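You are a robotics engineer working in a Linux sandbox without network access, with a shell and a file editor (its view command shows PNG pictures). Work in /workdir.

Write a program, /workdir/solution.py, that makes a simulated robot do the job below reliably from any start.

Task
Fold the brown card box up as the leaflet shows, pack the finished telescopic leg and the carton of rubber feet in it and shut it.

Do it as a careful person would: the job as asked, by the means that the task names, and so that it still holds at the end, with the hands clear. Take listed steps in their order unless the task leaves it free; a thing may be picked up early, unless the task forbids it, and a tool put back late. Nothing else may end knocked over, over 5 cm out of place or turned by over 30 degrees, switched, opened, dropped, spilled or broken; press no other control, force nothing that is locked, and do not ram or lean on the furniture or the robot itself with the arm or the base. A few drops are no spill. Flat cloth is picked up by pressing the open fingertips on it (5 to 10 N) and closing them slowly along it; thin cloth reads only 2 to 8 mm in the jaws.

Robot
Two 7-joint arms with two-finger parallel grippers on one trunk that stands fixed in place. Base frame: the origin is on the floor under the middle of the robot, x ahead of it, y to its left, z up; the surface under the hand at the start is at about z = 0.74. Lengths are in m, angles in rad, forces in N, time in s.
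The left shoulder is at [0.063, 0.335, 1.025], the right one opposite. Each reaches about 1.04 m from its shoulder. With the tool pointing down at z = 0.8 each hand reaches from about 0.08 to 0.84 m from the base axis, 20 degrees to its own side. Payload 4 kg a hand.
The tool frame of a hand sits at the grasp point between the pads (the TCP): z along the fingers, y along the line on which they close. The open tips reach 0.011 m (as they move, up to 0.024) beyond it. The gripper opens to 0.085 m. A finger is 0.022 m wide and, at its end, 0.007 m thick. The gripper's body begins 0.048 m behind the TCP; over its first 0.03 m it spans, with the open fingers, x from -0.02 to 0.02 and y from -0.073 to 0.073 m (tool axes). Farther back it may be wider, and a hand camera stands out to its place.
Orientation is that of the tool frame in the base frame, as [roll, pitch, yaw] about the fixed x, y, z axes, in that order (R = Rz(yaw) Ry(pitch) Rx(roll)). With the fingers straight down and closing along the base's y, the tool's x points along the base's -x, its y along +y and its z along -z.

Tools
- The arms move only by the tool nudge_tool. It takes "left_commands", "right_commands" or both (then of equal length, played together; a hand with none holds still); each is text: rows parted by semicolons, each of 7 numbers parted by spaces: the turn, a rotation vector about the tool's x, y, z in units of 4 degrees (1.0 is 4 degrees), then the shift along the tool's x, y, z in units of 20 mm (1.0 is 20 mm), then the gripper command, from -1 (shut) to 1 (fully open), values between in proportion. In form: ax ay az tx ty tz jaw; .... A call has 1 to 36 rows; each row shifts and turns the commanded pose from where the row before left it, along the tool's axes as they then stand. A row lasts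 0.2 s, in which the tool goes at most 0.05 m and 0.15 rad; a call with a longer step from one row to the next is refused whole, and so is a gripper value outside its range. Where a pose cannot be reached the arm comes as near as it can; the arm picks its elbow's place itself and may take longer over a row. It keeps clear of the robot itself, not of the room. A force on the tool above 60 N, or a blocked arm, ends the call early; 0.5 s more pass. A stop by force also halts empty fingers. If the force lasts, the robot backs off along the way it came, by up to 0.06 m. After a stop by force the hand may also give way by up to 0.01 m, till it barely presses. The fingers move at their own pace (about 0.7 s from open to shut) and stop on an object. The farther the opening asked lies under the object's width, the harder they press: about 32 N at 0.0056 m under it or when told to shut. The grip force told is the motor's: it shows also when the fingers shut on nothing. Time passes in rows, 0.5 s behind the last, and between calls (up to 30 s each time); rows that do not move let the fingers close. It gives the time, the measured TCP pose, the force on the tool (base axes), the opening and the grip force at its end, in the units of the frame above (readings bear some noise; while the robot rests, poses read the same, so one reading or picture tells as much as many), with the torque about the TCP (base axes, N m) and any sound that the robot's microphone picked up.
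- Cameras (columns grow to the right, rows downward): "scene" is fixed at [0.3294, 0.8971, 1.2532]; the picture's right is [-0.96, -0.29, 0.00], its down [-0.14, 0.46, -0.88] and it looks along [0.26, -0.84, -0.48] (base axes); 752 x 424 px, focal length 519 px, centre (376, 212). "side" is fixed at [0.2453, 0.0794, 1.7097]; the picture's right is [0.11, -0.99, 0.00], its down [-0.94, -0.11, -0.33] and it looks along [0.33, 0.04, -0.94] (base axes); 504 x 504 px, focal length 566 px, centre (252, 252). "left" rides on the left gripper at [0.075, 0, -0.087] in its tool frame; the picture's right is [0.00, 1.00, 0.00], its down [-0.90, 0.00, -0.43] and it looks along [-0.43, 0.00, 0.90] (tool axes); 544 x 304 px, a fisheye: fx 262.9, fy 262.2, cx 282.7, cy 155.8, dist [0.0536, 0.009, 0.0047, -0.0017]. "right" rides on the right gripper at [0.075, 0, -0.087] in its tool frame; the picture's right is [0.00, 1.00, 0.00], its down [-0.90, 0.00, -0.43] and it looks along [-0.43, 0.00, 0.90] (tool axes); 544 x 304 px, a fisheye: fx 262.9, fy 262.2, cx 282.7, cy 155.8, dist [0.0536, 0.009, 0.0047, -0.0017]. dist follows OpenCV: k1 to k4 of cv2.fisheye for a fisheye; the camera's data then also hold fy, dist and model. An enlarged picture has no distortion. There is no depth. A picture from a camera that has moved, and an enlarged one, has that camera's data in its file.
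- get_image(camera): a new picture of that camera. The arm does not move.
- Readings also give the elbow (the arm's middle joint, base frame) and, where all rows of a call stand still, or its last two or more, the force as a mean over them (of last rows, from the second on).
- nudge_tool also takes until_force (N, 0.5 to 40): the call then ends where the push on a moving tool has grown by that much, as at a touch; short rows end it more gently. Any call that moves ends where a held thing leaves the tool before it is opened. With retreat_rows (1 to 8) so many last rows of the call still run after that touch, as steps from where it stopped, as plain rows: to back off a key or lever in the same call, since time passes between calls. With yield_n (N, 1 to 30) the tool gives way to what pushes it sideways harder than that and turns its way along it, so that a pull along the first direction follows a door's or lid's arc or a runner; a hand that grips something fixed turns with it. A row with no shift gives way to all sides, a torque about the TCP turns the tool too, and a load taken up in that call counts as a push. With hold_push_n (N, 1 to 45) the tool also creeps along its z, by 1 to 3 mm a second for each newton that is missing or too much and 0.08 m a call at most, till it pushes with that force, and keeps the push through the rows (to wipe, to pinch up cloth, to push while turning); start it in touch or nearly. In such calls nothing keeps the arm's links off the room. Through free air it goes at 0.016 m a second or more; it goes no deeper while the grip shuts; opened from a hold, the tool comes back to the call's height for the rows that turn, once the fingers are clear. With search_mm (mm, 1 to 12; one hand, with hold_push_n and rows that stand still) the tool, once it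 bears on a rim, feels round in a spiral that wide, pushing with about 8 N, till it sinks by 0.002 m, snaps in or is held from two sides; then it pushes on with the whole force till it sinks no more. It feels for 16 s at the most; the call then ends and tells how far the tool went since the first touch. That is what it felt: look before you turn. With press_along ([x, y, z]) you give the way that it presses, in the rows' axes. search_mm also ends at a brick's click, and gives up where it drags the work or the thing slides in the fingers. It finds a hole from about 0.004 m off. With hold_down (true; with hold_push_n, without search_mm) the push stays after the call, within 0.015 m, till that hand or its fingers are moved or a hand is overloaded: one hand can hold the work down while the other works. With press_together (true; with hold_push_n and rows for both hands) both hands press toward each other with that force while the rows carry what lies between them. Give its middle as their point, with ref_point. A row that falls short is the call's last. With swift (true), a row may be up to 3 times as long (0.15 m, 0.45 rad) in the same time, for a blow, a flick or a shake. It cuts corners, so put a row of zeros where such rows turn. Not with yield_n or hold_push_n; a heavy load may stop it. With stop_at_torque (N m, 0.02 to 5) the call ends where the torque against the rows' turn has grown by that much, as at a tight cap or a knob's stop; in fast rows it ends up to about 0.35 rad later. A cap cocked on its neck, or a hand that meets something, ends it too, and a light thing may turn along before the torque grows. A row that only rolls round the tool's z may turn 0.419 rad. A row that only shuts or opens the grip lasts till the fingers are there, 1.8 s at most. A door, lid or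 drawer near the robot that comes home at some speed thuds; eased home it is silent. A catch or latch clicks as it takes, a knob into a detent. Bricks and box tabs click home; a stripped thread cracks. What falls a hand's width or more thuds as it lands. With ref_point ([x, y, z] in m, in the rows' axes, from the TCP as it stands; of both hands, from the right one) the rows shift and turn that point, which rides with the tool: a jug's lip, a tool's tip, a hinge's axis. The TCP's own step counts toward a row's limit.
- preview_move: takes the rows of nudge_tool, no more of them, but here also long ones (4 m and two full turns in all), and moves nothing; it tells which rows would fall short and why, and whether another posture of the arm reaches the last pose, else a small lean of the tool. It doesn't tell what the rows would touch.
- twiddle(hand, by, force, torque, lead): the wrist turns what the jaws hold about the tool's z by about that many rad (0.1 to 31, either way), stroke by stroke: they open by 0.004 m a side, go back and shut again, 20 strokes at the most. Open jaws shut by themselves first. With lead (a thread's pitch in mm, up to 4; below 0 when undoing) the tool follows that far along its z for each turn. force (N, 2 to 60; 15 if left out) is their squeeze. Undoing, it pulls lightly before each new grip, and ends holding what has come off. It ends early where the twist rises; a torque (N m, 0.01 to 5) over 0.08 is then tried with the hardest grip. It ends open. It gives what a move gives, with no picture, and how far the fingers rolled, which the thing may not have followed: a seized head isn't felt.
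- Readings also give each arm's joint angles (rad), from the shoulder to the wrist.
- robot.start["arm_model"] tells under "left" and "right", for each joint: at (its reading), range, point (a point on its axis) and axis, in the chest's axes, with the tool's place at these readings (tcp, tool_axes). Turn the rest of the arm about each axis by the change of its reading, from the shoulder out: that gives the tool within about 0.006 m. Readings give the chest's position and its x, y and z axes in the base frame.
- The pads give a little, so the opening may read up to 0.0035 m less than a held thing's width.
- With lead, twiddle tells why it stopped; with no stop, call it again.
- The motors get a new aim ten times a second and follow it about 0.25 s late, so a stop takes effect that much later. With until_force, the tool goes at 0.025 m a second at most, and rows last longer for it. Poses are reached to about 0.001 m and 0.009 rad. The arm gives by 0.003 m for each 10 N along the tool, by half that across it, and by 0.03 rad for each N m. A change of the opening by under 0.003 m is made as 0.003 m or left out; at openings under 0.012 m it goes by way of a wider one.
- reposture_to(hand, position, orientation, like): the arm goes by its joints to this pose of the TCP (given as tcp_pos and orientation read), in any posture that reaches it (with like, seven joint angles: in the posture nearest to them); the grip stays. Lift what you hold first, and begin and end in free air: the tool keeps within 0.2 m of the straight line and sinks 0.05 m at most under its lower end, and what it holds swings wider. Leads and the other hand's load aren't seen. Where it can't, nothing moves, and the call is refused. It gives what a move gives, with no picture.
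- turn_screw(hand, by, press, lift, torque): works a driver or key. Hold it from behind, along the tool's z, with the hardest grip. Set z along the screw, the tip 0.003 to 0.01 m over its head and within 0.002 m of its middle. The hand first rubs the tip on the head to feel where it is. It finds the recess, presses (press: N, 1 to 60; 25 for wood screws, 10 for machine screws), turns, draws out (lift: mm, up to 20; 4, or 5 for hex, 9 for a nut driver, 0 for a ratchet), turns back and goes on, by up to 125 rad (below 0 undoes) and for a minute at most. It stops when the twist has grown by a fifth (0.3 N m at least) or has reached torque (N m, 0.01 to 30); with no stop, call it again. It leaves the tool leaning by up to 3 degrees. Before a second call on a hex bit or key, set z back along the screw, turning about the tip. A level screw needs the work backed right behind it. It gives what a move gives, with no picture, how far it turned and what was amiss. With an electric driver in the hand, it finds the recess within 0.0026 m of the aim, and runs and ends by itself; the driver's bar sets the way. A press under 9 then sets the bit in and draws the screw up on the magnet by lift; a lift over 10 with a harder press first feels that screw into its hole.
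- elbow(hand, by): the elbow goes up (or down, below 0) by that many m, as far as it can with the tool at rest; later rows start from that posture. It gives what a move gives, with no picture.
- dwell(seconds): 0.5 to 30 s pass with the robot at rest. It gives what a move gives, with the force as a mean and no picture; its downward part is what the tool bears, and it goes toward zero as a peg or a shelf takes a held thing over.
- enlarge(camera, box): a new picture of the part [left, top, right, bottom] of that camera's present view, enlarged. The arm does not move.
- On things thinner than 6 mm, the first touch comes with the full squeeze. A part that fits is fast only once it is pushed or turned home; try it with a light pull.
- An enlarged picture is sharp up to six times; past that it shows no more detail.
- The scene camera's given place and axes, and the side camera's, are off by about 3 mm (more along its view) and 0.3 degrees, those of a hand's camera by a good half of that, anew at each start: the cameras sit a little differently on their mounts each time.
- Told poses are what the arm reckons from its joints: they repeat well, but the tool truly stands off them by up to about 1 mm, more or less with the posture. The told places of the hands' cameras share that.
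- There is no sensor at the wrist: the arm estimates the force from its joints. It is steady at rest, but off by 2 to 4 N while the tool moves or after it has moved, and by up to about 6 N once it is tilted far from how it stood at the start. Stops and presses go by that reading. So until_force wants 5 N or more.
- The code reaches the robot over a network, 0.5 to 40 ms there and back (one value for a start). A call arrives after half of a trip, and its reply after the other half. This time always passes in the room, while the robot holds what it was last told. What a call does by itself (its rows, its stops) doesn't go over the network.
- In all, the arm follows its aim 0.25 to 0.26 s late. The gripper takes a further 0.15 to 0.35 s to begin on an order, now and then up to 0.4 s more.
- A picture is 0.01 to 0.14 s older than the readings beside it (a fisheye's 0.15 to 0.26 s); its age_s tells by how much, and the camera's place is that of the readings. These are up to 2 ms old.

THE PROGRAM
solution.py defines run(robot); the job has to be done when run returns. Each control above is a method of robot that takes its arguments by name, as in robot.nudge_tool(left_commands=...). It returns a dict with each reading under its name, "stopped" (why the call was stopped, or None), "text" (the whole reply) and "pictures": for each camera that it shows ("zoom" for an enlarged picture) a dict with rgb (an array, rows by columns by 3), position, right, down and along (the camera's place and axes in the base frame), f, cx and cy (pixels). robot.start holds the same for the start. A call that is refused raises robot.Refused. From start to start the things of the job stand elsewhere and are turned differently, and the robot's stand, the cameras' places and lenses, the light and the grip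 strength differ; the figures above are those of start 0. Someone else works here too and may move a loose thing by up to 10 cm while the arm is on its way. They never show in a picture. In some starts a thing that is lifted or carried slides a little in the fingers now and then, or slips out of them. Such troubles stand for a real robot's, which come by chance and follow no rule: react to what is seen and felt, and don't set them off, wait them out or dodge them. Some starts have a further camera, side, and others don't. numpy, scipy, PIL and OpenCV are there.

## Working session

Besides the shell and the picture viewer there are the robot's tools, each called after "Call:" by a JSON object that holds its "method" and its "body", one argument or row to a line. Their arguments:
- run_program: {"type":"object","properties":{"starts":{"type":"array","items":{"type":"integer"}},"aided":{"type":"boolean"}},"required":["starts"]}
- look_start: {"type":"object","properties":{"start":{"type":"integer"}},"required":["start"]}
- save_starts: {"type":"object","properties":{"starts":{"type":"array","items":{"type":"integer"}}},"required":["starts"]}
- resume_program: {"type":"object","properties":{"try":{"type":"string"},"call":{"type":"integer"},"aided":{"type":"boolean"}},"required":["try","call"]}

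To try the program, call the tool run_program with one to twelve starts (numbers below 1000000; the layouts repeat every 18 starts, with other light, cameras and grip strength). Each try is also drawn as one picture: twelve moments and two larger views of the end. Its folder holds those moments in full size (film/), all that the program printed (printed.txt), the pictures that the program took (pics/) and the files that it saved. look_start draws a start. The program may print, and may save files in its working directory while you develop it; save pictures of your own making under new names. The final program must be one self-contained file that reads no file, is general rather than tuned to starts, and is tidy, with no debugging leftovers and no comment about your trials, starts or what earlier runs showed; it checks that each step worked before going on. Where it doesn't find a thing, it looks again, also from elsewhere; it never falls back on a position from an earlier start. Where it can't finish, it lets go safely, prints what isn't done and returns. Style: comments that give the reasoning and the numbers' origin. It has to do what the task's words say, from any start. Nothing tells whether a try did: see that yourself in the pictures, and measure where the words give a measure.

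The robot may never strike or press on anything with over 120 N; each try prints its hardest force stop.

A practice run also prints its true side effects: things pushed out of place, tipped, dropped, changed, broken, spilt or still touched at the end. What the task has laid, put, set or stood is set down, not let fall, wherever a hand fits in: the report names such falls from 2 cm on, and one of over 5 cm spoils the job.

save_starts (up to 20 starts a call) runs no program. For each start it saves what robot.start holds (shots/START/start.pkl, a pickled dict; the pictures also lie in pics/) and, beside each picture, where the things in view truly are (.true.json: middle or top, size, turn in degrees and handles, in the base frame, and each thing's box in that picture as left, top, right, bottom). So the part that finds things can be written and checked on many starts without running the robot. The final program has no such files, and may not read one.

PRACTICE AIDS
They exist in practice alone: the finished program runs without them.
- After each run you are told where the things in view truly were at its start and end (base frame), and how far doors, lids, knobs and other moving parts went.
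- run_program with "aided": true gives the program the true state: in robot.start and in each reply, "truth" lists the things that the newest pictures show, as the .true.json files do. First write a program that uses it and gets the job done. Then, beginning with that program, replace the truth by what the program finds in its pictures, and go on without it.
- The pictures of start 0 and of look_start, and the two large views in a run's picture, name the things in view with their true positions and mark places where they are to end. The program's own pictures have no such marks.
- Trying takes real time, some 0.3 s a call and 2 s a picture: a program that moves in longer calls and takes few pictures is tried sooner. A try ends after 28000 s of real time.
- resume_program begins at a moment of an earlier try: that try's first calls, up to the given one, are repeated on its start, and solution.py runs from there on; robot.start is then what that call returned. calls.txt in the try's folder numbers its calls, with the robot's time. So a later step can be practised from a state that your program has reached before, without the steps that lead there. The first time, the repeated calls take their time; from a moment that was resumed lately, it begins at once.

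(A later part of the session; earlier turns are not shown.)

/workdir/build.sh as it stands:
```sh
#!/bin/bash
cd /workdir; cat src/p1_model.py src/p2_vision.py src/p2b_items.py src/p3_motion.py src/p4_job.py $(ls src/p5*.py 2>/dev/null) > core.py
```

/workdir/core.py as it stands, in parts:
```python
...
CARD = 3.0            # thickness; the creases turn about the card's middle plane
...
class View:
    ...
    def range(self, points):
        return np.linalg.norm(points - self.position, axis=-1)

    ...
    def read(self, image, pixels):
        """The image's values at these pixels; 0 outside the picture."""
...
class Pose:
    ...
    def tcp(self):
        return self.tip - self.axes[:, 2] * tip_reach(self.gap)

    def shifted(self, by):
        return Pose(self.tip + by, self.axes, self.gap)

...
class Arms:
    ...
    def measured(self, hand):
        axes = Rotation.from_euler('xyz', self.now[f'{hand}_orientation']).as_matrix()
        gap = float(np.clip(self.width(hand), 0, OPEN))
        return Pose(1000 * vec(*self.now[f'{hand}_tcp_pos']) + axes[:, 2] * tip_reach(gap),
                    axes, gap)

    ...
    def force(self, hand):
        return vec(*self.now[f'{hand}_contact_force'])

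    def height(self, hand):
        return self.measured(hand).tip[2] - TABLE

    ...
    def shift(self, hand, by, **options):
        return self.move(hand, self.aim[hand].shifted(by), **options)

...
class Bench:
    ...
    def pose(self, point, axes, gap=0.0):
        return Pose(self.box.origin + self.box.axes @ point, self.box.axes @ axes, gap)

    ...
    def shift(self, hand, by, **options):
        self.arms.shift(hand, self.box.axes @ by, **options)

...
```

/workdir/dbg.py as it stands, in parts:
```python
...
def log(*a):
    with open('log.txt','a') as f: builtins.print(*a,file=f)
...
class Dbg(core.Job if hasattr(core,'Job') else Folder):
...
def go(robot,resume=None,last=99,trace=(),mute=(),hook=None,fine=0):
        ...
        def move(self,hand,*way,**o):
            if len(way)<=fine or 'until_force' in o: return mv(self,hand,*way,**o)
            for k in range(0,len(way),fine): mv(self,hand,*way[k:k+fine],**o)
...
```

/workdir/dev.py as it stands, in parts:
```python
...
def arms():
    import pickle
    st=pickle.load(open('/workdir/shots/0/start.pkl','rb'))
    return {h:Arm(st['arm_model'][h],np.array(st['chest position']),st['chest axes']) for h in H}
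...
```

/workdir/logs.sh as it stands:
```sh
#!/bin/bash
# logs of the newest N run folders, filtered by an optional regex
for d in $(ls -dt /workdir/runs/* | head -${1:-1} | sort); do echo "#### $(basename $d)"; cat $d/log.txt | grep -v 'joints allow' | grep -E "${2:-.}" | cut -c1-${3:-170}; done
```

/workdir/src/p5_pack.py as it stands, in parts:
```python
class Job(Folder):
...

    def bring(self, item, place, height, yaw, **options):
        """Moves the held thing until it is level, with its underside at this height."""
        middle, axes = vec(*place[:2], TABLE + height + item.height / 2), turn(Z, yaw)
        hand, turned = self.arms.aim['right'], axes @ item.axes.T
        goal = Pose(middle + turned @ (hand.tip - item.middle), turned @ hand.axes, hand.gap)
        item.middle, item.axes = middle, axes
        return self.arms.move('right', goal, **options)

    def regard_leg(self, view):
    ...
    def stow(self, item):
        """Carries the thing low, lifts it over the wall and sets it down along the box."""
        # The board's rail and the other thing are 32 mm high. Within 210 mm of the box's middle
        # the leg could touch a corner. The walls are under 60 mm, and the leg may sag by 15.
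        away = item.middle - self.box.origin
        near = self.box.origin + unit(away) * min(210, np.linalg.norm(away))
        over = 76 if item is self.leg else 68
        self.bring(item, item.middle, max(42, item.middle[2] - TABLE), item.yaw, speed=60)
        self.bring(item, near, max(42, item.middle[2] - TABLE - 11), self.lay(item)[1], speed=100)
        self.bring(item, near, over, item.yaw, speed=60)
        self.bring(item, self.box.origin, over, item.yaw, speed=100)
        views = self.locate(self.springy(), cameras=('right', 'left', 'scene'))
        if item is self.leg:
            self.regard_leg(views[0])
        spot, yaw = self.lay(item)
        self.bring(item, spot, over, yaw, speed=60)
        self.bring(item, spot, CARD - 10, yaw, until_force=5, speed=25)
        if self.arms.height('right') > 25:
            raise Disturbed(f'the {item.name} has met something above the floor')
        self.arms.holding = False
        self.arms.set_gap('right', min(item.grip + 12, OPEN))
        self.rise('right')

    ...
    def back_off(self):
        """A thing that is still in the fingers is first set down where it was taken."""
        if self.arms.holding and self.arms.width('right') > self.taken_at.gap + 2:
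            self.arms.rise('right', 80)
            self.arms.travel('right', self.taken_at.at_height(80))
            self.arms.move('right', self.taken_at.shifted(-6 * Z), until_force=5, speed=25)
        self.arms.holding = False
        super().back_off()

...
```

```bash
cd /workdir && python - <<'E'
p='src/p5_pack.py'; s=open(p).read()
def rep(a,b):
    global s
    assert s.count(a)==1,a
    s=s.replace(a,b)
rep('''    def bring(self, item, place, height, yaw, **options):''','''    def bring(self, item, place, height, yaw, speed):''')
rep('''        return self.arms.move('right', goal, **options)
''','''        self.arms.move('right', goal, speed=speed)

    def set_down(self, pose):
        """Lowers the held thing until it rests, and tells how far above the pose the hand is then.

        The force reading is off by up to 4 N in motion, so an early touch is tried twice more.
        """
        for _ in range(3):
            self.arms.move('right', pose.shifted(-10 * Z), until_force=6, speed=25)
            early = self.arms.measured('right').tcp[2] - pose.tcp[2]
            if early < 6:
                break
            self.arms.shift('right', 3 * Z)
        return early
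''')
rep('''        self.bring(item, spot, CARD - 10, yaw, until_force=5, speed=25)
        if self.arms.height('right') > 25:
''','''        if self.set_down(self.arms.aim['right'].shifted((CARD - over) * Z)) > 18:
''')
rep('''            self.arms.move('right', self.taken_at.shifted(-6 * Z), until_force=5, speed=25)
''','''            self.set_down(self.taken_at)
''')
open(p,'w').write(s)
E
./build.sh; awk 'length>100' src/*.py; grep -n "until_force\|\.feel(" src/*.py | cut -c1-150
cat > solution.py <<'E'
import sys; sys.path.insert(0,'/workdir')
import dbg, core
def run(robot):
    # first set-down in the box is declared blocked, to exercise back_off's set-down too
    sd=dbg.Dbg.set_down; n=[0]
    def set_down(j,pose):
        n[0]+=1
        if n[0]==1: return 50
        r=sd(j,pose); dbg.log('set_down',n[0],'early %.1f'%r,'call',j.robot.n,'F',j.arms.force('right')); return r
    dbg.Dbg.set_down=set_down
    dbg.go(robot,resume=('068_start21',11),mute=('ear','side','wing','wall'))
E
grep "== step 11" runs/068_start21/log.txt
```

```text
src/p3_motion.py:132:        if why and not ('until_force' in options and 'changed' in why):
src/p3_motion.py:148:        return self.shift(hand, by, until_force=force, speed=speed)
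src/p4_job.py:62:        if self.arms.move(hand, pose, until_force=10, speed=25):
src/p4_job.py:69:        if not self.arms.feel(hand, -14 * Z):
src/p4_job.py:242:        if self.arms.move('left', grip(tilt, 28, 40), until_force=10, speed=25):
src/p4_job.py:302:        if self.arms.feel(hand, -14 * Z):
src/p4_job.py:306:        if not self.arms.feel(hand, self.box.axes @ (20 * toward), force=5):
src/p4_job.py:513:            if not self.arms.feel('right', -16 * Z):
src/p5_pack.py:57:            if not self.arms.move('right', low, until_force=6, speed=25):
src/p5_pack.py:89:            self.arms.move('right', pose.shifted(-10 * Z), until_force=6, speed=25)
== step 11 leg and carton packed call 411 t=719 real=447
```

Call:
{"method": "resume_program", "body": {
  "try": "068_start21",
  "call": 411,
  "aided": true
}}

```text
start 21: the program ran to its end; ended at 958 s after 162 calls; force stops 0; side effects: none; picture: runs/073_start21/film.png
truly, at the start (base frame, m): brown card box middle [0.427, 0.155, 0.741], turned -84.0 degrees; finished telescopic leg middle [0.339, -0.197, 0.76], turned 91.0 degrees; brown card box inside top [0.429, 0.155, 0.743], turned -84.0 degrees; carton of rubber feet middle [0.401, -0.2, 0.76], turned 91.0 degrees; brown card box left back ear middle [0.506, 0.287, 0.741], turned to 0.0 degrees (shut 90.0, open 0.0); brown card box back wall middle [0.52, 0.164, 0.741], turned to -0.0 degrees (shut 90.0, open 0.0); brown card box left side middle [0.414, 0.277, 0.741], turned to 0.0 degrees (shut 90.0, open 0.0); brown card box left lid wing middle [0.599, 0.285, 0.741], turned to 0.0 degrees (shut 90.0, open 0.0); order board middle [0.371, -0.19, 0.752], turned 1.0 degrees; brown card box lid middle [0.607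, 0.173, 0.741], turned to -0.0 degrees (shut 90.0, open 0.0); brown card box left front ear middle [0.322, 0.267, 0.741], turned to -0.0 degrees (shut 90.0, open 0.0); brown card box front wall middle [0.334, 0.145, 0.741], turned to -0.0 degrees (shut 90.0, open 0.0); brown card box right back ear middle [0.532, 0.042, 0.741], turned to 0.0 degrees (shut 90.0, open 0.0); brown card box lid flap middle [0.69, 0.182, 0.741], turned to 0.0 degrees (shut 90.0, open 0.0); brown card box right side middle [0.44, 0.032, 0.741], turned to 0.0 degrees (shut 90.0, open 0.0); brown card box wall top middle [0.305, 0.142, 0.741], turned to -0.0 degrees (shut 90.0, open 0.0)
truly, at the end (base frame, m): brown card box middle [0.43, 0.189, 0.741], turned -51.0 degrees; finished telescopic leg middle [0.456, 0.213, 0.754], turned 129.0 degrees; brown card box inside top [0.431, 0.19, 0.743], turned -51.0 degrees; carton of rubber feet middle [0.422, 0.182, 0.754], turned 129.0 degrees; brown card box left back ear middle [0.436, 0.281, 0.768], turned to 89.5 degrees (shut 90.0, open 0.0); brown card box left lid wing middle [0.374, 0.263, 0.776], turned to 88.0 degrees (shut 90.0, open 0.0); brown card box wall top middle [0.38, 0.149, 0.795], turned to 87.9 degrees (shut 90.0, open 0.0); brown card box left side middle [0.369, 0.264, 0.768], turned to 89.7 degrees (shut 90.0, open 0.0); brown card box right lid wing middle [0.491, 0.12, 0.776], turned to 88.0 degrees (shut 90.0, open 0.0); brown card box lid flap middle [0.387, 0.154, 0.775], turned to 88.3 degrees (shut 90.0, open 0.0); brown card box front wall middle [0.378, 0.147, 0.768], turned to 89.5 degrees (shut 90.0, open 0.0); brown card box right side middle [0.491, 0.114, 0.768], turned to 89.5 degrees (shut 90.0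, open 0.0); brown card box inner wall middle [0.383, 0.151, 0.769], turned to 91.3 degrees (shut 90.0, open 0.0); brown card box lid middle [0.435, 0.194, 0.796], turned to 91.3 degrees (shut 90.0, open 0.0); brown card box back wall middle [0.482, 0.232, 0.768], turned to 87.5 degrees (shut 90.0, open 0.0); brown card box right back ear middle [0.521, 0.177, 0.768], turned to 89.4 degrees (shut 90.0, open 0.0)
truly, parts that move: brown card box left back ear turns from 90 (shut) to 0 (open) degrees: 0 at the start, 0 to 90 on the way, 89.5 at the end; brown card box back wall turns from 90 (shut) to 0 (open) degrees: -0 at the start, -0 to 90.5 on the way, 87.5 at the end; brown card box left side turns from 90 (shut) to 0 (open) degrees: 0 at the start, 0 to 89.9 on the way, 89.7 at the end; brown card box left lid wing turns from 90 (shut) to 0 (open) degrees: 0 at the start, 0 to 88 on the way, 88 at the end; brown card box lid turns from 90 (shut) to 0 (open) degrees: -0 at the start, -0.4 to 91.3 on the way, 91.3 at the end; brown card box left front ear turns from 90 (shut) to 0 (open) degrees: -0 at the start, -0 to 89.6 on the way, 89.6 at the end; brown card box front wall turns from 90 (shut) to 0 (open) degrees: -0 at the start, -0 to 90.2 on the way, 89.5 at the end; brown card box right back ear turns from 90 (shut) to 0 (open) degrees: 0 at the start, 0 to 90 on the way, 89.4 at the end
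```

```bash
cd /workdir && ./logs.sh 1 'PRINT|STOP|REFUSED|Error|Failed|crash|set_down|inhand|end call|done' 170
```

```text
#### 073_start21
  inhand 450 fin [ 0.6  0.  15.1] tilt 1 w 16.0
PRINT leg and carton packed: the leg has met something above the floor
set_down 2 early 0.9 call 461 F [0.7 0.  0.2]
set_down 3 early -1.5 call 499 F [1.6 0.1 0.2]
  inhand 524 car [-0.6 -0.6 11.7] tilt 0 w 62.8
set_down 4 early 3.3 call 533 F [1.4 0.  1.9]
  done 538 L(152 199 200)F(0 1 -1)w0G30 R(-9 -1 178)F(0 -1 -0)w76G0  box -1 1 1 0 lf=54
  STOP 560 stopped in row 2 (left hand): the held thing left the tool; the commanded pose is now the measured one
  done 573 L(91 158 170)F(-1 0 -2)w0G24 R(-135 -120 170)F(1 -2 0)w0G31  box -0 -0 1 0 l=91 lf=88
== end call 573 real=151
```

```bash
cd /workdir && cp core.py solution.py && cp core.py core_074.py && grep -c "click" runs/068_*/log.txt | tr '\n' ' '; grep -h heard runs/068_*/log.txt | tr '\n' ';'
```

```text
runs/068_start13/log.txt:1 runs/068_start14/log.txt:1 runs/068_start16/log.txt:1 runs/068_start18/log.txt:1 runs/068_start21/log.txt:1 runs/068_start24/log.txt:1 runs/068_start33/log.txt:1 runs/068_start38/log.txt:1   TEXT 252 heard: click, click;  TEXT 291 heard: click, click;  TEXT 236 heard: click, click;  TEXT 270 heard: click, click;  TEXT 252 heard: click, click;  TEXT 269 heard: click, click;  TEXT 289 heard: click, click;  TEXT 293 heard: click, click;
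```

Call:
{"method": "run_program", "body": {
  "starts": [112,113,114,115,116,117,118,119,120,121,122,123]
}}

```text
start 112: the program ran to its end; ended at 851 s after 508 calls; force stops 0; side effects: none; picture: runs/074_start112/film.png
truly, at the start (base frame, m): brown card box middle [0.415, 0.147, 0.741], turned -67.0 degrees; finished telescopic leg middle [0.424, -0.157, 0.76], turned 75.0 degrees; brown card box inside top [0.417, 0.147, 0.743], turned -67.0 degrees; carton of rubber feet middle [0.483, -0.177, 0.76], turned 75.0 degrees; order board middle [0.457, -0.159, 0.752], turned -15.0 degrees; brown card box left lid wing middle [0.541, 0.321, 0.741], turned to 0.0 degrees (shut 90.0, open 0.0); brown card box left back ear middle [0.452, 0.296, 0.741], turned to 0.0 degrees (shut 90.0, open 0.0); brown card box lid middle [0.582, 0.217, 0.741], turned to -0.0 degrees (shut 90.0, open 0.0); brown card box back wall middle [0.501, 0.183, 0.741], turned to -0.0 degrees (shut 90.0, open 0.0); brown card box left side middle [0.367, 0.26, 0.741], turned to 0.0 degrees (shut 90.0, open 0.0); brown card box lid flap middle [0.659, 0.25, 0.741], turned to 0.0 degrees (shut 90.0, open 0.0); brown card box right lid wing middle [0.628, 0.115, 0.741], turned to 0.0 degrees (shut 90.0, open 0.0); brown card box right front ear middle [0.378, -0.003, 0.741], turned to -0.0 degrees (shut 90.0, open 0.0); brown card box right side middle [0.463, 0.033, 0.741], turned to 0.0 degrees (shut 90.0, open 0.0); brown card box right back ear middle [0.548, 0.069, 0.741], turned to 0.0 degrees (shut 90.0, open 0.0); brown card box left front ear middle [0.282, 0.224, 0.741], turned to -0.0 degrees (shut 90.0, open 0.0)
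truly, at the end (base frame, m): brown card box middle [0.408, 0.19, 0.741], turned -50.0 degrees; finished telescopic leg middle [0.438, 0.215, 0.754], turned 130.0 degrees; brown card box inside top [0.41, 0.191, 0.743], turned -50.0 degrees; carton of rubber feet middle [0.399, 0.184, 0.754], turned 133.0 degrees; brown card box left back ear middle [0.414, 0.282, 0.768], turned to 89.5 degrees (shut 90.0, open 0.0); brown card box left lid wing middle [0.352, 0.263, 0.776], turned to 88.0 degrees (shut 90.0, open 0.0); brown card box wall top middle [0.36, 0.149, 0.795], turned to 84.4 degrees (shut 90.0, open 0.0); brown card box left side middle [0.346, 0.264, 0.768], turned to 89.6 degrees (shut 90.0, open 0.0); brown card box right lid wing middle [0.471, 0.121, 0.776], turned to 88.0 degrees (shut 90.0, open 0.0); brown card box lid flap middle [0.366, 0.154, 0.774], turned to 88.1 degrees (shut 90.0, open 0.0); brown card box front wall middle [0.357, 0.147, 0.768], turned to 89.5 degrees (shut 90.0, open 0.0); brown card box right side middle [0.47, 0.116, 0.768], turned to 89.4 degrees (shut 90.0, open 0.0); brown card box inner wall middle [0.363, 0.152, 0.769], turned to 94.8 degrees (shut 90.0, open 0.0); brown card box lid middle [0.414, 0.194, 0.795], turned to 91.5 degrees (shut 90.0, open 0.0); brown card box back wall middle [0.46, 0.233, 0.768], turned to 87.5 degrees (shut 90.0, open 0.0); order board middle [0.457, -0.159, 0.752], turned -15.0 degrees
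truly, parts that move: brown card box left lid wing turns from 90 (shut) to 0 (open) degrees: 0 at the start, -0.1 to 150.1 on the way, 88 at the end; brown card box left back ear turns from 90 (shut) to 0 (open) degrees: 0 at the start, -40.9 to 149.5 on the way, 89.5 at the end; brown card box lid turns from 90 (shut) to 0 (open) degrees: -0 at the start, -0.5 to 91.5 on the way, 91.5 at the end; brown card box back wall turns from 90 (shut) to 0 (open) degrees: -0 at the start, -1.6 to 90.5 on the way, 87.5 at the end; brown card box left side turns from 90 (shut) to 0 (open) degrees: 0 at the start, 0 to 150 on the way, 89.6 at the end; brown card box lid flap turns from 90 (shut) to 0 (open) degrees: 0 at the start, 0 to 107.7 on the way, 88.1 at the end; brown card box right lid wing turns from 90 (shut) to 0 (open) degrees: 0 at the start, 0 to 148.7 on the way, 88 at the end; brown card box right front ear turns from 90 (shut) to 0 (open) degrees: -0 at the start, -27.9 to 149.5 on the way, 89.6 at the end
The box is folded, packed and shut.

start 113: the program ran to its end; ended at 856 s after 510 calls; force stops 1, the hardest at 60 N; side effects: none; picture: runs/074_start113/film.png
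truly, at the start (base frame, m): brown card box middle [0.401, 0.14, 0.741], turned -90.0 degrees; finished telescopic leg middle [0.399, -0.071, 0.76], turned 1.0 degrees; brown card box inside top [0.403, 0.14, 0.743], turned -90.0 degrees; carton of rubber feet middle [0.397, -0.133, 0.76], turned 1.0 degrees; brown card box left back ear middle [0.495, 0.263, 0.741], turned to 0.0 degrees (shut 90.0, open 0.0); brown card box left lid wing middle [0.586, 0.251, 0.741], turned to 0.0 degrees (shut 90.0, open 0.0); brown card box left side middle [0.402, 0.264, 0.741], turned to 0.0 degrees (shut 90.0, open 0.0); order board middle [0.406, -0.103, 0.752], turned -89.0 degrees; brown card box back wall middle [0.495, 0.14, 0.741], turned to -0.0 degrees (shut 90.0, open 0.0); brown card box lid middle [0.583, 0.14, 0.741], turned to -0.0 degrees (shut 90.0, open 0.0); brown card box lid flap middle [0.666, 0.139, 0.741], turned to 0.0 degrees (shut 90.0, open 0.0); brown card box left front ear middle [0.309, 0.264, 0.741], turned to -0.0 degrees (shut 90.0, open 0.0); brown card box right side middle [0.401, 0.017, 0.741], turned to 0.0 degrees (shut 90.0, open 0.0); brown card box right back ear middle [0.493, 0.017, 0.741], turned to 0.0 degrees (shut 90.0, open 0.0); box leaflet middle [0.826, 0.182, 0.873], turned -86.0 degrees; brown card box right front ear middle [0.308, 0.018, 0.741], turned to -0.0 degrees (shut 90.0, open 0.0)
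truly, at the end (base frame, m): brown card box middle [0.414, 0.189, 0.741], turned -50.0 degrees; finished telescopic leg middle [0.443, 0.213, 0.754], turned -51.0 degrees; brown card box inside top [0.416, 0.19, 0.743], turned -50.0 degrees; carton of rubber feet middle [0.407, 0.183, 0.754], turned -50.0 degrees; brown card box left back ear middle [0.42, 0.281, 0.768], turned to 89.5 degrees (shut 90.0, open 0.0); brown card box left lid wing middle [0.358, 0.263, 0.776], turned to 88.1 degrees (shut 90.0, open 0.0); brown card box wall top middle [0.365, 0.149, 0.795], turned to 84.2 degrees (shut 90.0, open 0.0); brown card box left side middle [0.353, 0.263, 0.768], turned to 90.0 degrees (shut 90.0, open 0.0); brown card box right lid wing middle [0.476, 0.12, 0.776], turned to 88.0 degrees (shut 90.0, open 0.0); brown card box lid flap middle [0.372, 0.154, 0.774], turned to 88.1 degrees (shut 90.0, open 0.0); brown card box front wall middle [0.363, 0.147, 0.768], turned to 89.5 degrees (shut 90.0, open 0.0); brown card box right side middle [0.476, 0.115, 0.768], turned to 89.7 degrees (shut 90.0, open 0.0); brown card box inner wall middle [0.368, 0.151, 0.769], turned to 95.0 degrees (shut 90.0, open 0.0); order board middle [0.406, -0.103, 0.752], turned -89.0 degrees; brown card box lid middle [0.42, 0.194, 0.795], turned to 91.6 degrees (shut 90.0, open 0.0); brown card box back wall middle [0.466, 0.232, 0.768], turned to 87.5 degrees (shut 90.0, open 0.0)
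truly, parts that move: brown card box left back ear turns from 90 (shut) to 0 (open) degrees: 0 at the start, -44.1 to 149.6 on the way, 89.5 at the end; brown card box left lid wing turns from 90 (shut) to 0 (open) degrees: 0 at the start, -0.1 to 150.1 on the way, 88.1 at the end; brown card box left side turns from 90 (shut) to 0 (open) degrees: 0 at the start, 0 to 150.7 on the way, 90 at the end; brown card box back wall turns from 90 (shut) to 0 (open) degrees: -0 at the start, -0.8 to 90.7 on the way, 87.5 at the end; brown card box lid turns from 90 (shut) to 0 (open) degrees: -0 at the start, -0.6 to 91.6 on the way, 91.6 at the end; brown card box lid flap turns from 90 (shut) to 0 (open) degrees: 0 at the start, 0 to 108.8 on the way, 88.1 at the end; brown card box left front ear turns from 90 (shut) to 0 (open) degrees: -0 at the start, -44.1 to 147.7 on the way, 89.6 at the end; brown card box right side turns from 90 (shut) to 0 (open) degrees: 0 at the start, -0.1 to 146.9 on the way, 89.7 at the end
leg and carton packed: stopped in row 5 (right hand): the force on the tool passed its limit at 60 N (the readings are from after the stop); the commanded pose is now the measured one
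The box is folded, packed and shut.

start 114: the program ran to its end; ended at 870 s after 526 calls; force stops 0; side effects: none; picture: runs/074_start114/film.png
truly, at the start (base frame, m): brown card box middle [0.397, 0.184, 0.741], turned -109.0 degrees; finished telescopic leg middle [0.432, -0.084, 0.76], turned 37.0 degrees; brown card box inside top [0.398, 0.184, 0.743], turned -109.0 degrees; carton of rubber feet middle [0.465, -0.136, 0.76], turned 37.0 degrees; brown card box left side middle [0.437, 0.3, 0.741], turned to 0.0 degrees (shut 90.0, open 0.0); brown card box left back ear middle [0.525, 0.269, 0.741], turned to 0.0 degrees (shut 90.0, open 0.0); brown card box left front ear middle [0.35, 0.331, 0.741], turned to -0.0 degrees (shut 90.0, open 0.0); brown card box left lid wing middle [0.607, 0.228, 0.741], turned to 0.0 degrees (shut 90.0, open 0.0); order board middle [0.455, -0.106, 0.752], turned -53.0 degrees; brown card box back wall middle [0.485, 0.153, 0.741], turned to -0.0 degrees (shut 90.0, open 0.0); brown card box front wall middle [0.309, 0.215, 0.741], turned to -0.0 degrees (shut 90.0, open 0.0); brown card box right back ear middle [0.443, 0.037, 0.741], turned to 0.0 degrees (shut 90.0, open 0.0); brown card box right lid wing middle [0.533, 0.018, 0.741], turned to 0.0 degrees (shut 90.0, open 0.0); brown card box lid middle [0.568, 0.124, 0.741], turned to -0.0 degrees (shut 90.0, open 0.0); brown card box wall top middle [0.28, 0.225, 0.741], turned to -0.0 degrees (shut 90.0, open 0.0); brown card box inner wall middle [0.253, 0.235, 0.741], turned to -0.0 degrees (shut 90.0, open 0.0)
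truly, at the end (base frame, m): brown card box middle [0.416, 0.201, 0.741], turned -50.0 degrees; finished telescopic leg middle [0.446, 0.221, 0.754], turned -50.0 degrees; brown card box inside top [0.417, 0.202, 0.743], turned -50.0 degrees; carton of rubber feet middle [0.409, 0.196, 0.754], turned -50.0 degrees; brown card box left back ear middle [0.422, 0.293, 0.768], turned to 89.5 degrees (shut 90.0, open 0.0); brown card box left lid wing middle [0.359, 0.275, 0.776], turned to 88.1 degrees (shut 90.0, open 0.0); brown card box wall top middle [0.367, 0.16, 0.795], turned to 89.3 degrees (shut 90.0, open 0.0); brown card box left side middle [0.354, 0.275, 0.768], turned to 89.9 degrees (shut 90.0, open 0.0); brown card box right lid wing middle [0.478, 0.132, 0.776], turned to 88.0 degrees (shut 90.0, open 0.0); brown card box lid flap middle [0.373, 0.166, 0.774], turned to 88.1 degrees (shut 90.0, open 0.0); brown card box front wall middle [0.365, 0.158, 0.768], turned to 89.5 degrees (shut 90.0, open 0.0); brown card box right side middle [0.478, 0.127, 0.768], turned to 89.5 degrees (shut 90.0, open 0.0); brown card box inner wall middle [0.37, 0.163, 0.769], turned to 89.9 degrees (shut 90.0, open 0.0); brown card box lid middle [0.421, 0.206, 0.795], turned to 91.6 degrees (shut 90.0, open 0.0); brown card box back wall middle [0.468, 0.244, 0.768], turned to 87.5 degrees (shut 90.0, open 0.0); order board middle [0.455, -0.106, 0.752], turned -53.0 degrees
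truly, parts that move: brown card box left side turns from 90 (shut) to 0 (open) degrees: 0 at the start, 0 to 151.3 on the way, 89.9 at the end; brown card box left back ear turns from 90 (shut) to 0 (open) degrees: 0 at the start, -46.3 to 151.1 on the way, 89.5 at the end; brown card box left front ear turns from 90 (shut) to 0 (open) degrees: -0 at the start, -46.3 to 153.2 on the way, 89.6 at the end; brown card box left lid wing turns from 90 (shut) to 0 (open) degrees: 0 at the start, -0.1 to 150 on the way, 88.1 at the end; brown card box back wall turns from 90 (shut) to 0 (open) degrees: -0 at the start, -0.8 to 90.5 on the way, 87.5 at the end; brown card box front wall turns from 90 (shut) to 0 (open) degrees: -0 at the start, -0 to 90.6 on the way, 89.5 at the end; brown card box right back ear turns from 90 (shut) to 0 (open) degrees: 0 at the start, -27.9 to 151.5 on the way, 89.5 at the end; brown card box right lid wing turns from 90 (shut) to 0 (open) degrees: 0 at the start, 0 to 148.1 on the way, 88 at the end
The box is folded, packed and shut.

start 115: the program ran to its end; ended at 911 s after 561 calls; force stops 0; side effects: none; picture: runs/074_start115/film.png
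truly, at the start (base frame, m): brown card box middle [0.394, 0.156, 0.741], turned -30.0 degrees; finished telescopic leg middle [0.385, -0.185, 0.76], turned -99.0 degrees; brown card box inside top [0.395, 0.158, 0.743], turned -30.0 degrees; carton of rubber feet middle [0.324, -0.172, 0.76], turned -99.0 degrees; brown card box back wall middle [0.441, 0.237, 0.741], turned to -0.0 degrees (shut 90.0, open 0.0); brown card box lid middle [0.485, 0.313, 0.741], turned to -0.0 degrees (shut 90.0, open 0.0); brown card box right back ear middle [0.547, 0.175, 0.741], turned to 0.0 degrees (shut 90.0, open 0.0); brown card box right lid wing middle [0.583, 0.26, 0.741], turned to 0.0 degrees (shut 90.0, open 0.0); brown card box right side middle [0.501, 0.095, 0.741], turned to -0.0 degrees (shut 90.0, open 0.0); brown card box lid flap middle [0.526, 0.386, 0.741], turned to 0.0 degrees (shut 90.0, open 0.0); brown card box left back ear middle [0.334, 0.298, 0.741], turned to 0.0 degrees (shut 90.0, open 0.0); brown card box left lid wing middle [0.389, 0.372, 0.741], turned to 0.0 degrees (shut 90.0, open 0.0); order board middle [0.352, -0.186, 0.752], turned 171.0 degrees; brown card box left side middle [0.288, 0.218, 0.741], turned to -0.0 degrees (shut 90.0, open 0.0); brown card box front wall middle [0.348, 0.076, 0.741], turned to -0.0 degrees (shut 90.0, open 0.0); brown card box right front ear middle [0.455, 0.015, 0.741], turned to -0.0 degrees (shut 90.0, open 0.0)
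truly, at the end (base frame, m): brown card box middle [0.377, 0.189, 0.741], turned -50.0 degrees; finished telescopic leg middle [0.404, 0.216, 0.754], turned -50.0 degrees; brown card box inside top [0.379, 0.19, 0.743], turned -50.0 degrees; carton of rubber feet middle [0.37, 0.182, 0.754], turned -50.0 degrees; brown card box left back ear middle [0.382, 0.282, 0.768], turned to 89.5 degrees (shut 90.0, open 0.0); brown card box left lid wing middle [0.32, 0.263, 0.776], turned to 88.1 degrees (shut 90.0, open 0.0); brown card box wall top middle [0.329, 0.148, 0.795], turned to 85.5 degrees (shut 90.0, open 0.0); brown card box left side middle [0.315, 0.263, 0.768], turned to 90.0 degrees (shut 90.0, open 0.0); brown card box right lid wing middle [0.44, 0.121, 0.776], turned to 88.0 degrees (shut 90.0, open 0.0); brown card box lid flap middle [0.335, 0.154, 0.774], turned to 88.1 degrees (shut 90.0, open 0.0); brown card box front wall middle [0.326, 0.146, 0.768], turned to 89.5 degrees (shut 90.0, open 0.0); brown card box right side middle [0.44, 0.116, 0.768], turned to 89.8 degrees (shut 90.0, open 0.0); brown card box inner wall middle [0.332, 0.151, 0.769], turned to 93.7 degrees (shut 90.0, open 0.0); brown card box lid middle [0.383, 0.194, 0.795], turned to 91.5 degrees (shut 90.0, open 0.0); brown card box back wall middle [0.429, 0.233, 0.768], turned to 87.5 degrees (shut 90.0, open 0.0); brown card box right back ear middle [0.469, 0.179, 0.768], turned to 89.5 degrees (shut 90.0, open 0.0)
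truly, parts that move: brown card box back wall turns from 90 (shut) to 0 (open) degrees: -0 at the start, -1.1 to 90.5 on the way, 87.5 at the end; brown card box lid turns from 90 (shut) to 0 (open) degrees: -0 at the start, -0.5 to 91.5 on the way, 91.5 at the end; brown card box right back ear turns from 90 (shut) to 0 (open) degrees: 0 at the start, -28.8 to 148.6 on the way, 89.5 at the end; brown card box right lid wing turns from 90 (shut) to 0 (open) degrees: 0 at the start, 0 to 149.2 on the way, 88 at the end; brown card box right side turns from 90 (shut) to 0 (open) degrees: -0 at the start, -0 to 147.1 on the way, 89.8 at the end; brown card box lid flap turns from 90 (shut) to 0 (open) degrees: 0 at the start, 0 to 111.4 on the way, 88.1 at the end; brown card box left back ear turns from 90 (shut) to 0 (open) degrees: 0 at the start, -41.4 to 151.1 on the way, 89.5 at the end; brown card box left lid wing turns from 90 (shut) to 0 (open) degrees: 0 at the start, -0.1 to 150.5 on the way, 88.1 at the end
leg and carton packed: stopped in row 3 (right hand): the held thing left the tool; the commanded pose is now the measured one
The box is folded, packed and shut.

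start 116: the program ran to its end; ended at 878 s after 535 calls; force stops 0; side effects: none; picture: runs/074_start116/film.png
truly, at the start (base frame, m): brown card box middle [0.463, 0.151, 0.741], turned -81.0 degrees; finished telescopic leg middle [0.431, -0.074, 0.76], turned 3.0 degrees; brown card box inside top [0.465, 0.151, 0.743], turned -81.0 degrees; carton of rubber feet middle [0.43, -0.136, 0.76], turned 3.0 degrees; brown card box left side middle [0.444, 0.272, 0.741], turned to 0.0 degrees (shut 90.0, open 0.0); brown card box left back ear middle [0.536, 0.286, 0.741], turned to 0.0 degrees (shut 90.0, open 0.0); brown card box left front ear middle [0.353, 0.258, 0.741], turned to -0.0 degrees (shut 90.0, open 0.0); order board middle [0.439, -0.105, 0.752], turned -87.0 degrees; brown card box back wall middle [0.555, 0.165, 0.741], turned to -0.0 degrees (shut 90.0, open 0.0); brown card box left lid wing middle [0.628, 0.289, 0.741], turned to 0.0 degrees (shut 90.0, open 0.0); brown card box front wall middle [0.371, 0.136, 0.741], turned to -0.0 degrees (shut 90.0, open 0.0); brown card box wall top middle [0.341, 0.132, 0.741], turned to -0.0 degrees (shut 90.0, open 0.0); brown card box lid middle [0.642, 0.178, 0.741], turned to -0.0 degrees (shut 90.0, open 0.0); brown card box inner wall middle [0.312, 0.127, 0.741], turned to -0.0 degrees (shut 90.0, open 0.0); brown card box right side middle [0.482, 0.029, 0.741], turned to 0.0 degrees (shut 90.0, open 0.0); brown card box right front ear middle [0.39, 0.015, 0.741], turned to -0.0 degrees (shut 90.0, open 0.0)
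truly, at the end (base frame, m): brown card box middle [0.429, 0.19, 0.741], turned -49.0 degrees; finished telescopic leg middle [0.455, 0.212, 0.754], turned -49.0 degrees; brown card box inside top [0.43, 0.191, 0.743], turned -49.0 degrees; carton of rubber feet middle [0.421, 0.182, 0.754], turned -49.0 degrees; brown card box left back ear middle [0.433, 0.282, 0.768], turned to 89.5 degrees (shut 90.0, open 0.0); brown card box left lid wing middle [0.371, 0.262, 0.777], turned to 88.0 degrees (shut 90.0, open 0.0); brown card box wall top middle [0.381, 0.148, 0.795], turned to 83.3 degrees (shut 90.0, open 0.0); brown card box left side middle [0.366, 0.263, 0.768], turned to 89.6 degrees (shut 90.0, open 0.0); brown card box lid flap middle [0.387, 0.154, 0.777], turned to 88.9 degrees (shut 90.0, open 0.0); brown card box right lid wing middle [0.492, 0.122, 0.777], turned to 88.0 degrees (shut 90.0, open 0.0); brown card box front wall middle [0.378, 0.146, 0.768], turned to 89.5 degrees (shut 90.0, open 0.0); brown card box inner wall middle [0.384, 0.151, 0.769], turned to 95.9 degrees (shut 90.0, open 0.0); brown card box right side middle [0.492, 0.117, 0.768], turned to 89.6 degrees (shut 90.0, open 0.0); order board middle [0.439, -0.106, 0.752], turned -87.0 degrees; brown card box lid middle [0.435, 0.195, 0.797], turned to 90.6 degrees (shut 90.0, open 0.0); brown card box back wall middle [0.48, 0.234, 0.768], turned to 87.5 degrees (shut 90.0, open 0.0)
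truly, parts that move: brown card box left side turns from 90 (shut) to 0 (open) degrees: 0 at the start, 0 to 146.9 on the way, 89.6 at the end; brown card box left back ear turns from 90 (shut) to 0 (open) degrees: 0 at the start, -27.9 to 149.3 on the way, 89.5 at the end; brown card box left front ear turns from 90 (shut) to 0 (open) degrees: -0 at the start, -27.9 to 151.2 on the way, 89.6 at the end; brown card box back wall turns from 90 (shut) to 0 (open) degrees: -0 at the start, -1.6 to 90.5 on the way, 87.5 at the end; brown card box left lid wing turns from 90 (shut) to 0 (open) degrees: 0 at the start, -0.1 to 146.4 on the way, 88 at the end; brown card box front wall turns from 90 (shut) to 0 (open) degrees: -0 at the start, -0 to 90.8 on the way, 89.5 at the end; brown card box wall top turns from 90 (shut) to 0 (open) degrees: -0 at the start, -6.5 to 98.2 on the way, 83.3 at the end; brown card box lid turns from 90 (shut) to 0 (open) degrees: -0 at the start, -0.5 to 90.6 on the way, 90.6 at the end
leg and carton packed: the carton has moved
The box is folded, packed and shut.

start 117: the program ran to its end; ended at 874 s after 534 calls; force stops 0; side effects: none; picture: runs/074_start117/film.png
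truly, at the start (base frame, m): brown card box middle [0.395, 0.182, 0.741], turned -107.0 degrees; finished telescopic leg middle [0.283, -0.127, 0.76], turned 113.0 degrees; brown card box inside top [0.396, 0.181, 0.743], turned -107.0 degrees; carton of rubber feet middle [0.342, -0.106, 0.76], turned 113.0 degrees; brown card box right lid wing middle [0.538, 0.02, 0.741], turned to 0.0 degrees (shut 90.0, open 0.0); brown card box right back ear middle [0.447, 0.037, 0.741], turned to 0.0 degrees (shut 90.0, open 0.0); brown card box back wall middle [0.484, 0.154, 0.741], turned to -0.0 degrees (shut 90.0, open 0.0); brown card box left side middle [0.431, 0.299, 0.741], turned to 0.0 degrees (shut 90.0, open 0.0); order board middle [0.31, -0.109, 0.752], turned 23.0 degrees; brown card box front wall middle [0.306, 0.209, 0.741], turned to -0.0 degrees (shut 90.0, open 0.0); brown card box left back ear middle [0.519, 0.272, 0.741], turned to 0.0 degrees (shut 90.0, open 0.0); brown card box wall top middle [0.277, 0.218, 0.741], turned to -0.0 degrees (shut 90.0, open 0.0); brown card box left front ear middle [0.343, 0.326, 0.741], turned to -0.0 degrees (shut 90.0, open 0.0); brown card box right side middle [0.358, 0.064, 0.741], turned to 0.0 degrees (shut 90.0, open 0.0); brown card box lid middle [0.568, 0.128, 0.741], turned to -0.0 degrees (shut 90.0, open 0.0); brown card box lid flap middle [0.648, 0.103, 0.741], turned to 0.0 degrees (shut 90.0, open 0.0)
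truly, at the end (base frame, m): brown card box middle [0.402, 0.205, 0.741], turned -50.0 degrees; finished telescopic leg middle [0.43, 0.231, 0.754], turned 130.0 degrees; brown card box inside top [0.403, 0.207, 0.743], turned -50.0 degrees; carton of rubber feet middle [0.395, 0.202, 0.754], turned 130.0 degrees; brown card box left back ear middle [0.407, 0.298, 0.768], turned to 89.5 degrees (shut 90.0, open 0.0); brown card box left lid wing middle [0.345, 0.279, 0.774], turned to 88.1 degrees (shut 90.0, open 0.0); brown card box wall top middle [0.353, 0.165, 0.795], turned to 86.0 degrees (shut 90.0, open 0.0); brown card box left side middle [0.34, 0.279, 0.768], turned to 90.0 degrees (shut 90.0, open 0.0); brown card box front wall middle [0.351, 0.162, 0.768], turned to 89.5 degrees (shut 90.0, open 0.0); brown card box right lid wing middle [0.465, 0.137, 0.774], turned to 88.0 degrees (shut 90.0, open 0.0); brown card box lid flap middle [0.359, 0.17, 0.771], turned to 86.9 degrees (shut 90.0, open 0.0); brown card box inner wall middle [0.356, 0.167, 0.769], turned to 93.2 degrees (shut 90.0, open 0.0); brown card box right side middle [0.464, 0.132, 0.768], turned to 89.7 degrees (shut 90.0, open 0.0); brown card box lid middle [0.407, 0.21, 0.794], turned to 92.8 degrees (shut 90.0, open 0.0); brown card box back wall middle [0.453, 0.249, 0.768], turned to 87.6 degrees (shut 90.0, open 0.0); order board middle [0.31, -0.109, 0.752], turned 23.0 degrees
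truly, parts that move: brown card box right lid wing turns from 90 (shut) to 0 (open) degrees: 0 at the start, 0 to 148.9 on the way, 88 at the end; brown card box right back ear turns from 90 (shut) to 0 (open) degrees: 0 at the start, -27.9 to 149.3 on the way, 89.5 at the end; brown card box back wall turns from 90 (shut) to 0 (open) degrees: -0 at the start, -0.6 to 90.6 on the way, 87.6 at the end; brown card box left side turns from 90 (shut) to 0 (open) degrees: 0 at the start, 0 to 150 on the way, 90 at the end; brown card box front wall turns from 90 (shut) to 0 (open) degrees: -0 at the start, -0 to 90.8 on the way, 89.5 at the end; brown card box left back ear turns from 90 (shut) to 0 (open) degrees: 0 at the start, -41 to 150.2 on the way, 89.5 at the end; brown card box wall top turns from 90 (shut) to 0 (open) degrees: -0 at the start, -6.3 to 98.3 on the way, 86 at the end; brown card box left front ear turns from 90 (shut) to 0 (open) degrees: -0 at the start, -41.1 to 149.1 on the way, 89.6 at the end
leg and carton packed: the carton is not between the fingers
The box is folded, packed and shut.

start 118: the program ran to its end; ended at 845 s after 509 calls; force stops 0; side effects: none; picture: runs/074_start118/film.png
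truly, at the start (base frame, m): brown card box middle [0.43, 0.218, 0.741], turned -82.0 degrees; finished telescopic leg middle [0.378, -0.178, 0.76], turned 128.0 degrees; brown card box inside top [0.432, 0.218, 0.743], turned -82.0 degrees; carton of rubber feet middle [0.429, -0.143, 0.76], turned 128.0 degrees; order board middle [0.399, -0.153, 0.752], turned 38.0 degrees; brown card box right side middle [0.447, 0.096, 0.741], turned to -0.0 degrees (shut 90.0, open 0.0); brown card box right back ear middle [0.539, 0.109, 0.741], turned to 0.0 degrees (shut 90.0, open 0.0); brown card box left side middle [0.413, 0.34, 0.741], turned to -0.0 degrees (shut 90.0, open 0.0); brown card box left back ear middle [0.504, 0.352, 0.741], turned to 0.0 degrees (shut 90.0, open 0.0); brown card box back wall middle [0.522, 0.231, 0.741], turned to -0.0 degrees (shut 90.0, open 0.0); brown card box right front ear middle [0.355, 0.083, 0.741], turned to -0.0 degrees (shut 90.0, open 0.0); brown card box left front ear middle [0.321, 0.327, 0.741], turned to -0.0 degrees (shut 90.0, open 0.0); brown card box front wall middle [0.338, 0.205, 0.741], turned to -0.0 degrees (shut 90.0, open 0.0); brown card box left lid wing middle [0.597, 0.354, 0.741], turned to 0.0 degrees (shut 90.0, open 0.0); brown card box lid middle [0.609, 0.243, 0.741], turned to -0.0 degrees (shut 90.0, open 0.0); brown card box right lid wing middle [0.628, 0.133, 0.741], turned to 0.0 degrees (shut 90.0, open 0.0)
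truly, at the end (base frame, m): brown card box middle [0.429, 0.19, 0.741], turned -50.0 degrees; finished telescopic leg middle [0.457, 0.214, 0.754], turned 130.0 degrees; brown card box inside top [0.43, 0.191, 0.743], turned -50.0 degrees; carton of rubber feet middle [0.421, 0.184, 0.754], turned 131.0 degrees; brown card box left back ear middle [0.434, 0.283, 0.768], turned to 89.5 degrees (shut 90.0, open 0.0); brown card box left lid wing middle [0.372, 0.264, 0.776], turned to 88.1 degrees (shut 90.0, open 0.0); brown card box wall top middle [0.381, 0.149, 0.795], turned to 86.2 degrees (shut 90.0, open 0.0); brown card box left side middle [0.367, 0.264, 0.768], turned to 90.0 degrees (shut 90.0, open 0.0); brown card box right lid wing middle [0.492, 0.122, 0.776], turned to 88.1 degrees (shut 90.0, open 0.0); brown card box lid flap middle [0.387, 0.155, 0.775], turned to 88.2 degrees (shut 90.0, open 0.0); brown card box front wall middle [0.378, 0.147, 0.768], turned to 89.5 degrees (shut 90.0, open 0.0); brown card box right side middle [0.491, 0.117, 0.768], turned to 89.9 degrees (shut 90.0, open 0.0); brown card box inner wall middle [0.383, 0.152, 0.769], turned to 93.0 degrees (shut 90.0, open 0.0); brown card box lid middle [0.435, 0.195, 0.796], turned to 91.4 degrees (shut 90.0, open 0.0); brown card box back wall middle [0.481, 0.234, 0.768], turned to 87.5 degrees (shut 90.0, open 0.0); order board middle [0.399, -0.153, 0.752], turned 38.0 degrees
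truly, parts that move: brown card box right side turns from 90 (shut) to 0 (open) degrees: -0 at the start, -0 to 147.1 on the way, 89.9 at the end; brown card box right back ear turns from 90 (shut) to 0 (open) degrees: 0 at the start, -28.5 to 150.1 on the way, 89.5 at the end; brown card box left side turns from 90 (shut) to 0 (open) degrees: -0 at the start, -0 to 148.9 on the way, 90 at the end; brown card box left back ear turns from 90 (shut) to 0 (open) degrees: 0 at the start, -36.3 to 149 on the way, 89.5 at the end; brown card box back wall turns from 90 (shut) to 0 (open) degrees: -0 at the start, -1.1 to 90.6 on the way, 87.5 at the end; brown card box right front ear turns from 90 (shut) to 0 (open) degrees: -0 at the start, -28.6 to 149.7 on the way, 89.6 at the end; brown card box left front ear turns from 90 (shut) to 0 (open) degrees: -0 at the start, -36.4 to 148.8 on the way, 89.6 at the end; brown card box front wall turns from 90 (shut) to 0 (open) degrees: -0 at the start, -0 to 90.6 on the way, 89.5 at the end
The box is folded, packed and shut.

start 119: the program ran to its end; ended at 868 s after 523 calls; force stops 0; side effects: none; picture: runs/074_start119/film.png
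truly, at the start (base frame, m): brown card box middle [0.515, 0.115, 0.742], turned -74.0 degrees; finished telescopic leg middle [0.445, -0.154, 0.76], turned -74.0 degrees; brown card box inside top [0.516, 0.115, 0.743], turned -74.0 degrees; carton of rubber feet middle [0.385, -0.167, 0.76], turned -73.0 degrees; order board middle [0.416, -0.169, 0.752], turned -163.0 degrees; brown card box left side middle [0.481, 0.233, 0.742], turned to -0.0 degrees (shut 90.0, open 0.0); brown card box back wall middle [0.604, 0.141, 0.742], turned to 0.0 degrees (shut 90.0, open 0.0); brown card box left back ear middle [0.57, 0.259, 0.741], turned to 0.0 degrees (shut 90.0, open 0.0); brown card box front wall middle [0.425, 0.089, 0.742], turned to -0.0 degrees (shut 90.0, open 0.0); brown card box left front ear middle [0.392, 0.208, 0.742], turned to -0.0 degrees (shut 90.0, open 0.0); brown card box wall top middle [0.396, 0.081, 0.741], turned to 0.0 degrees (shut 90.0, open 0.0); brown card box right front ear middle [0.46, -0.029, 0.742], turned to -0.0 degrees (shut 90.0, open 0.0); brown card box right side middle [0.549, -0.003, 0.742], turned to -0.0 degrees (shut 90.0, open 0.0); brown card box lid middle [0.689, 0.165, 0.742], turned to -0.0 degrees (shut 90.0, open 0.0); brown card box inner wall middle [0.368, 0.073, 0.741], turned to 0.0 degrees (shut 90.0, open 0.0); brown card box right back ear middle [0.638, 0.022, 0.741], turned to 0.0 degrees (shut 90.0, open 0.0)
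truly, at the end (base frame, m): brown card box middle [0.428, 0.19, 0.741], turned -50.0 degrees; finished telescopic leg middle [0.455, 0.212, 0.754], turned -51.0 degrees; brown card box inside top [0.429, 0.192, 0.743], turned -50.0 degrees; carton of rubber feet middle [0.421, 0.185, 0.754], turned -50.0 degrees; brown card box left back ear middle [0.434, 0.283, 0.768], turned to 89.5 degrees (shut 90.0, open 0.0); brown card box left lid wing middle [0.372, 0.264, 0.775], turned to 88.1 degrees (shut 90.0, open 0.0); brown card box wall top middle [0.379, 0.15, 0.795], turned to 85.3 degrees (shut 90.0, open 0.0); brown card box left side middle [0.366, 0.265, 0.768], turned to 89.4 degrees (shut 90.0, open 0.0); brown card box right lid wing middle [0.49, 0.122, 0.775], turned to 87.9 degrees (shut 90.0, open 0.0); brown card box front wall middle [0.377, 0.148, 0.768], turned to 89.5 degrees (shut 90.0, open 0.0); brown card box right side middle [0.49, 0.116, 0.768], turned to 89.2 degrees (shut 90.0, open 0.0); brown card box lid flap middle [0.386, 0.155, 0.773], turned to 87.8 degrees (shut 90.0, open 0.0); brown card box inner wall middle [0.382, 0.152, 0.769], turned to 93.9 degrees (shut 90.0, open 0.0); brown card box lid middle [0.433, 0.195, 0.795], turned to 91.9 degrees (shut 90.0, open 0.0); brown card box back wall middle [0.48, 0.234, 0.768], turned to 87.6 degrees (shut 90.0, open 0.0); brown card box left front ear middle [0.336, 0.202, 0.768], turned to 89.6 degrees (shut 90.0, open 0.0)
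truly, parts that move: brown card box left side turns from 90 (shut) to 0 (open) degrees: -0 at the start, -0 to 147.8 on the way, 89.4 at the end; brown card box back wall turns from 90 (shut) to 0 (open) degrees: 0 at the start, -0.9 to 90.6 on the way, 87.6 at the end; brown card box left back ear turns from 90 (shut) to 0 (open) degrees: 0 at the start, -31.8 to 150.8 on the way, 89.5 at the end; brown card box front wall turns from 90 (shut) to 0 (open) degrees: -0 at the start, -0 to 91 on the way, 89.5 at the end; brown card box left front ear turns from 90 (shut) to 0 (open) degrees: -0 at the start, -31.9 to 151.4 on the way, 89.6 at the end; brown card box wall top turns from 90 (shut) to 0 (open) degrees: 0 at the start, -6.7 to 97.2 on the way, 85.3 at the end; brown card box right front ear turns from 90 (shut) to 0 (open) degrees: -0 at the start, -27.9 to 149.5 on the way, 89.6 at the end; brown card box right side turns from 90 (shut) to 0 (open) degrees: -0 at the start, -0 to 146.7 on the way, 89.2 at the end
The box is folded, packed and shut.

start 120: the program ran to its end; ended at 880 s after 529 calls; force stops 0; side effects: none; picture: runs/074_start120/film.png
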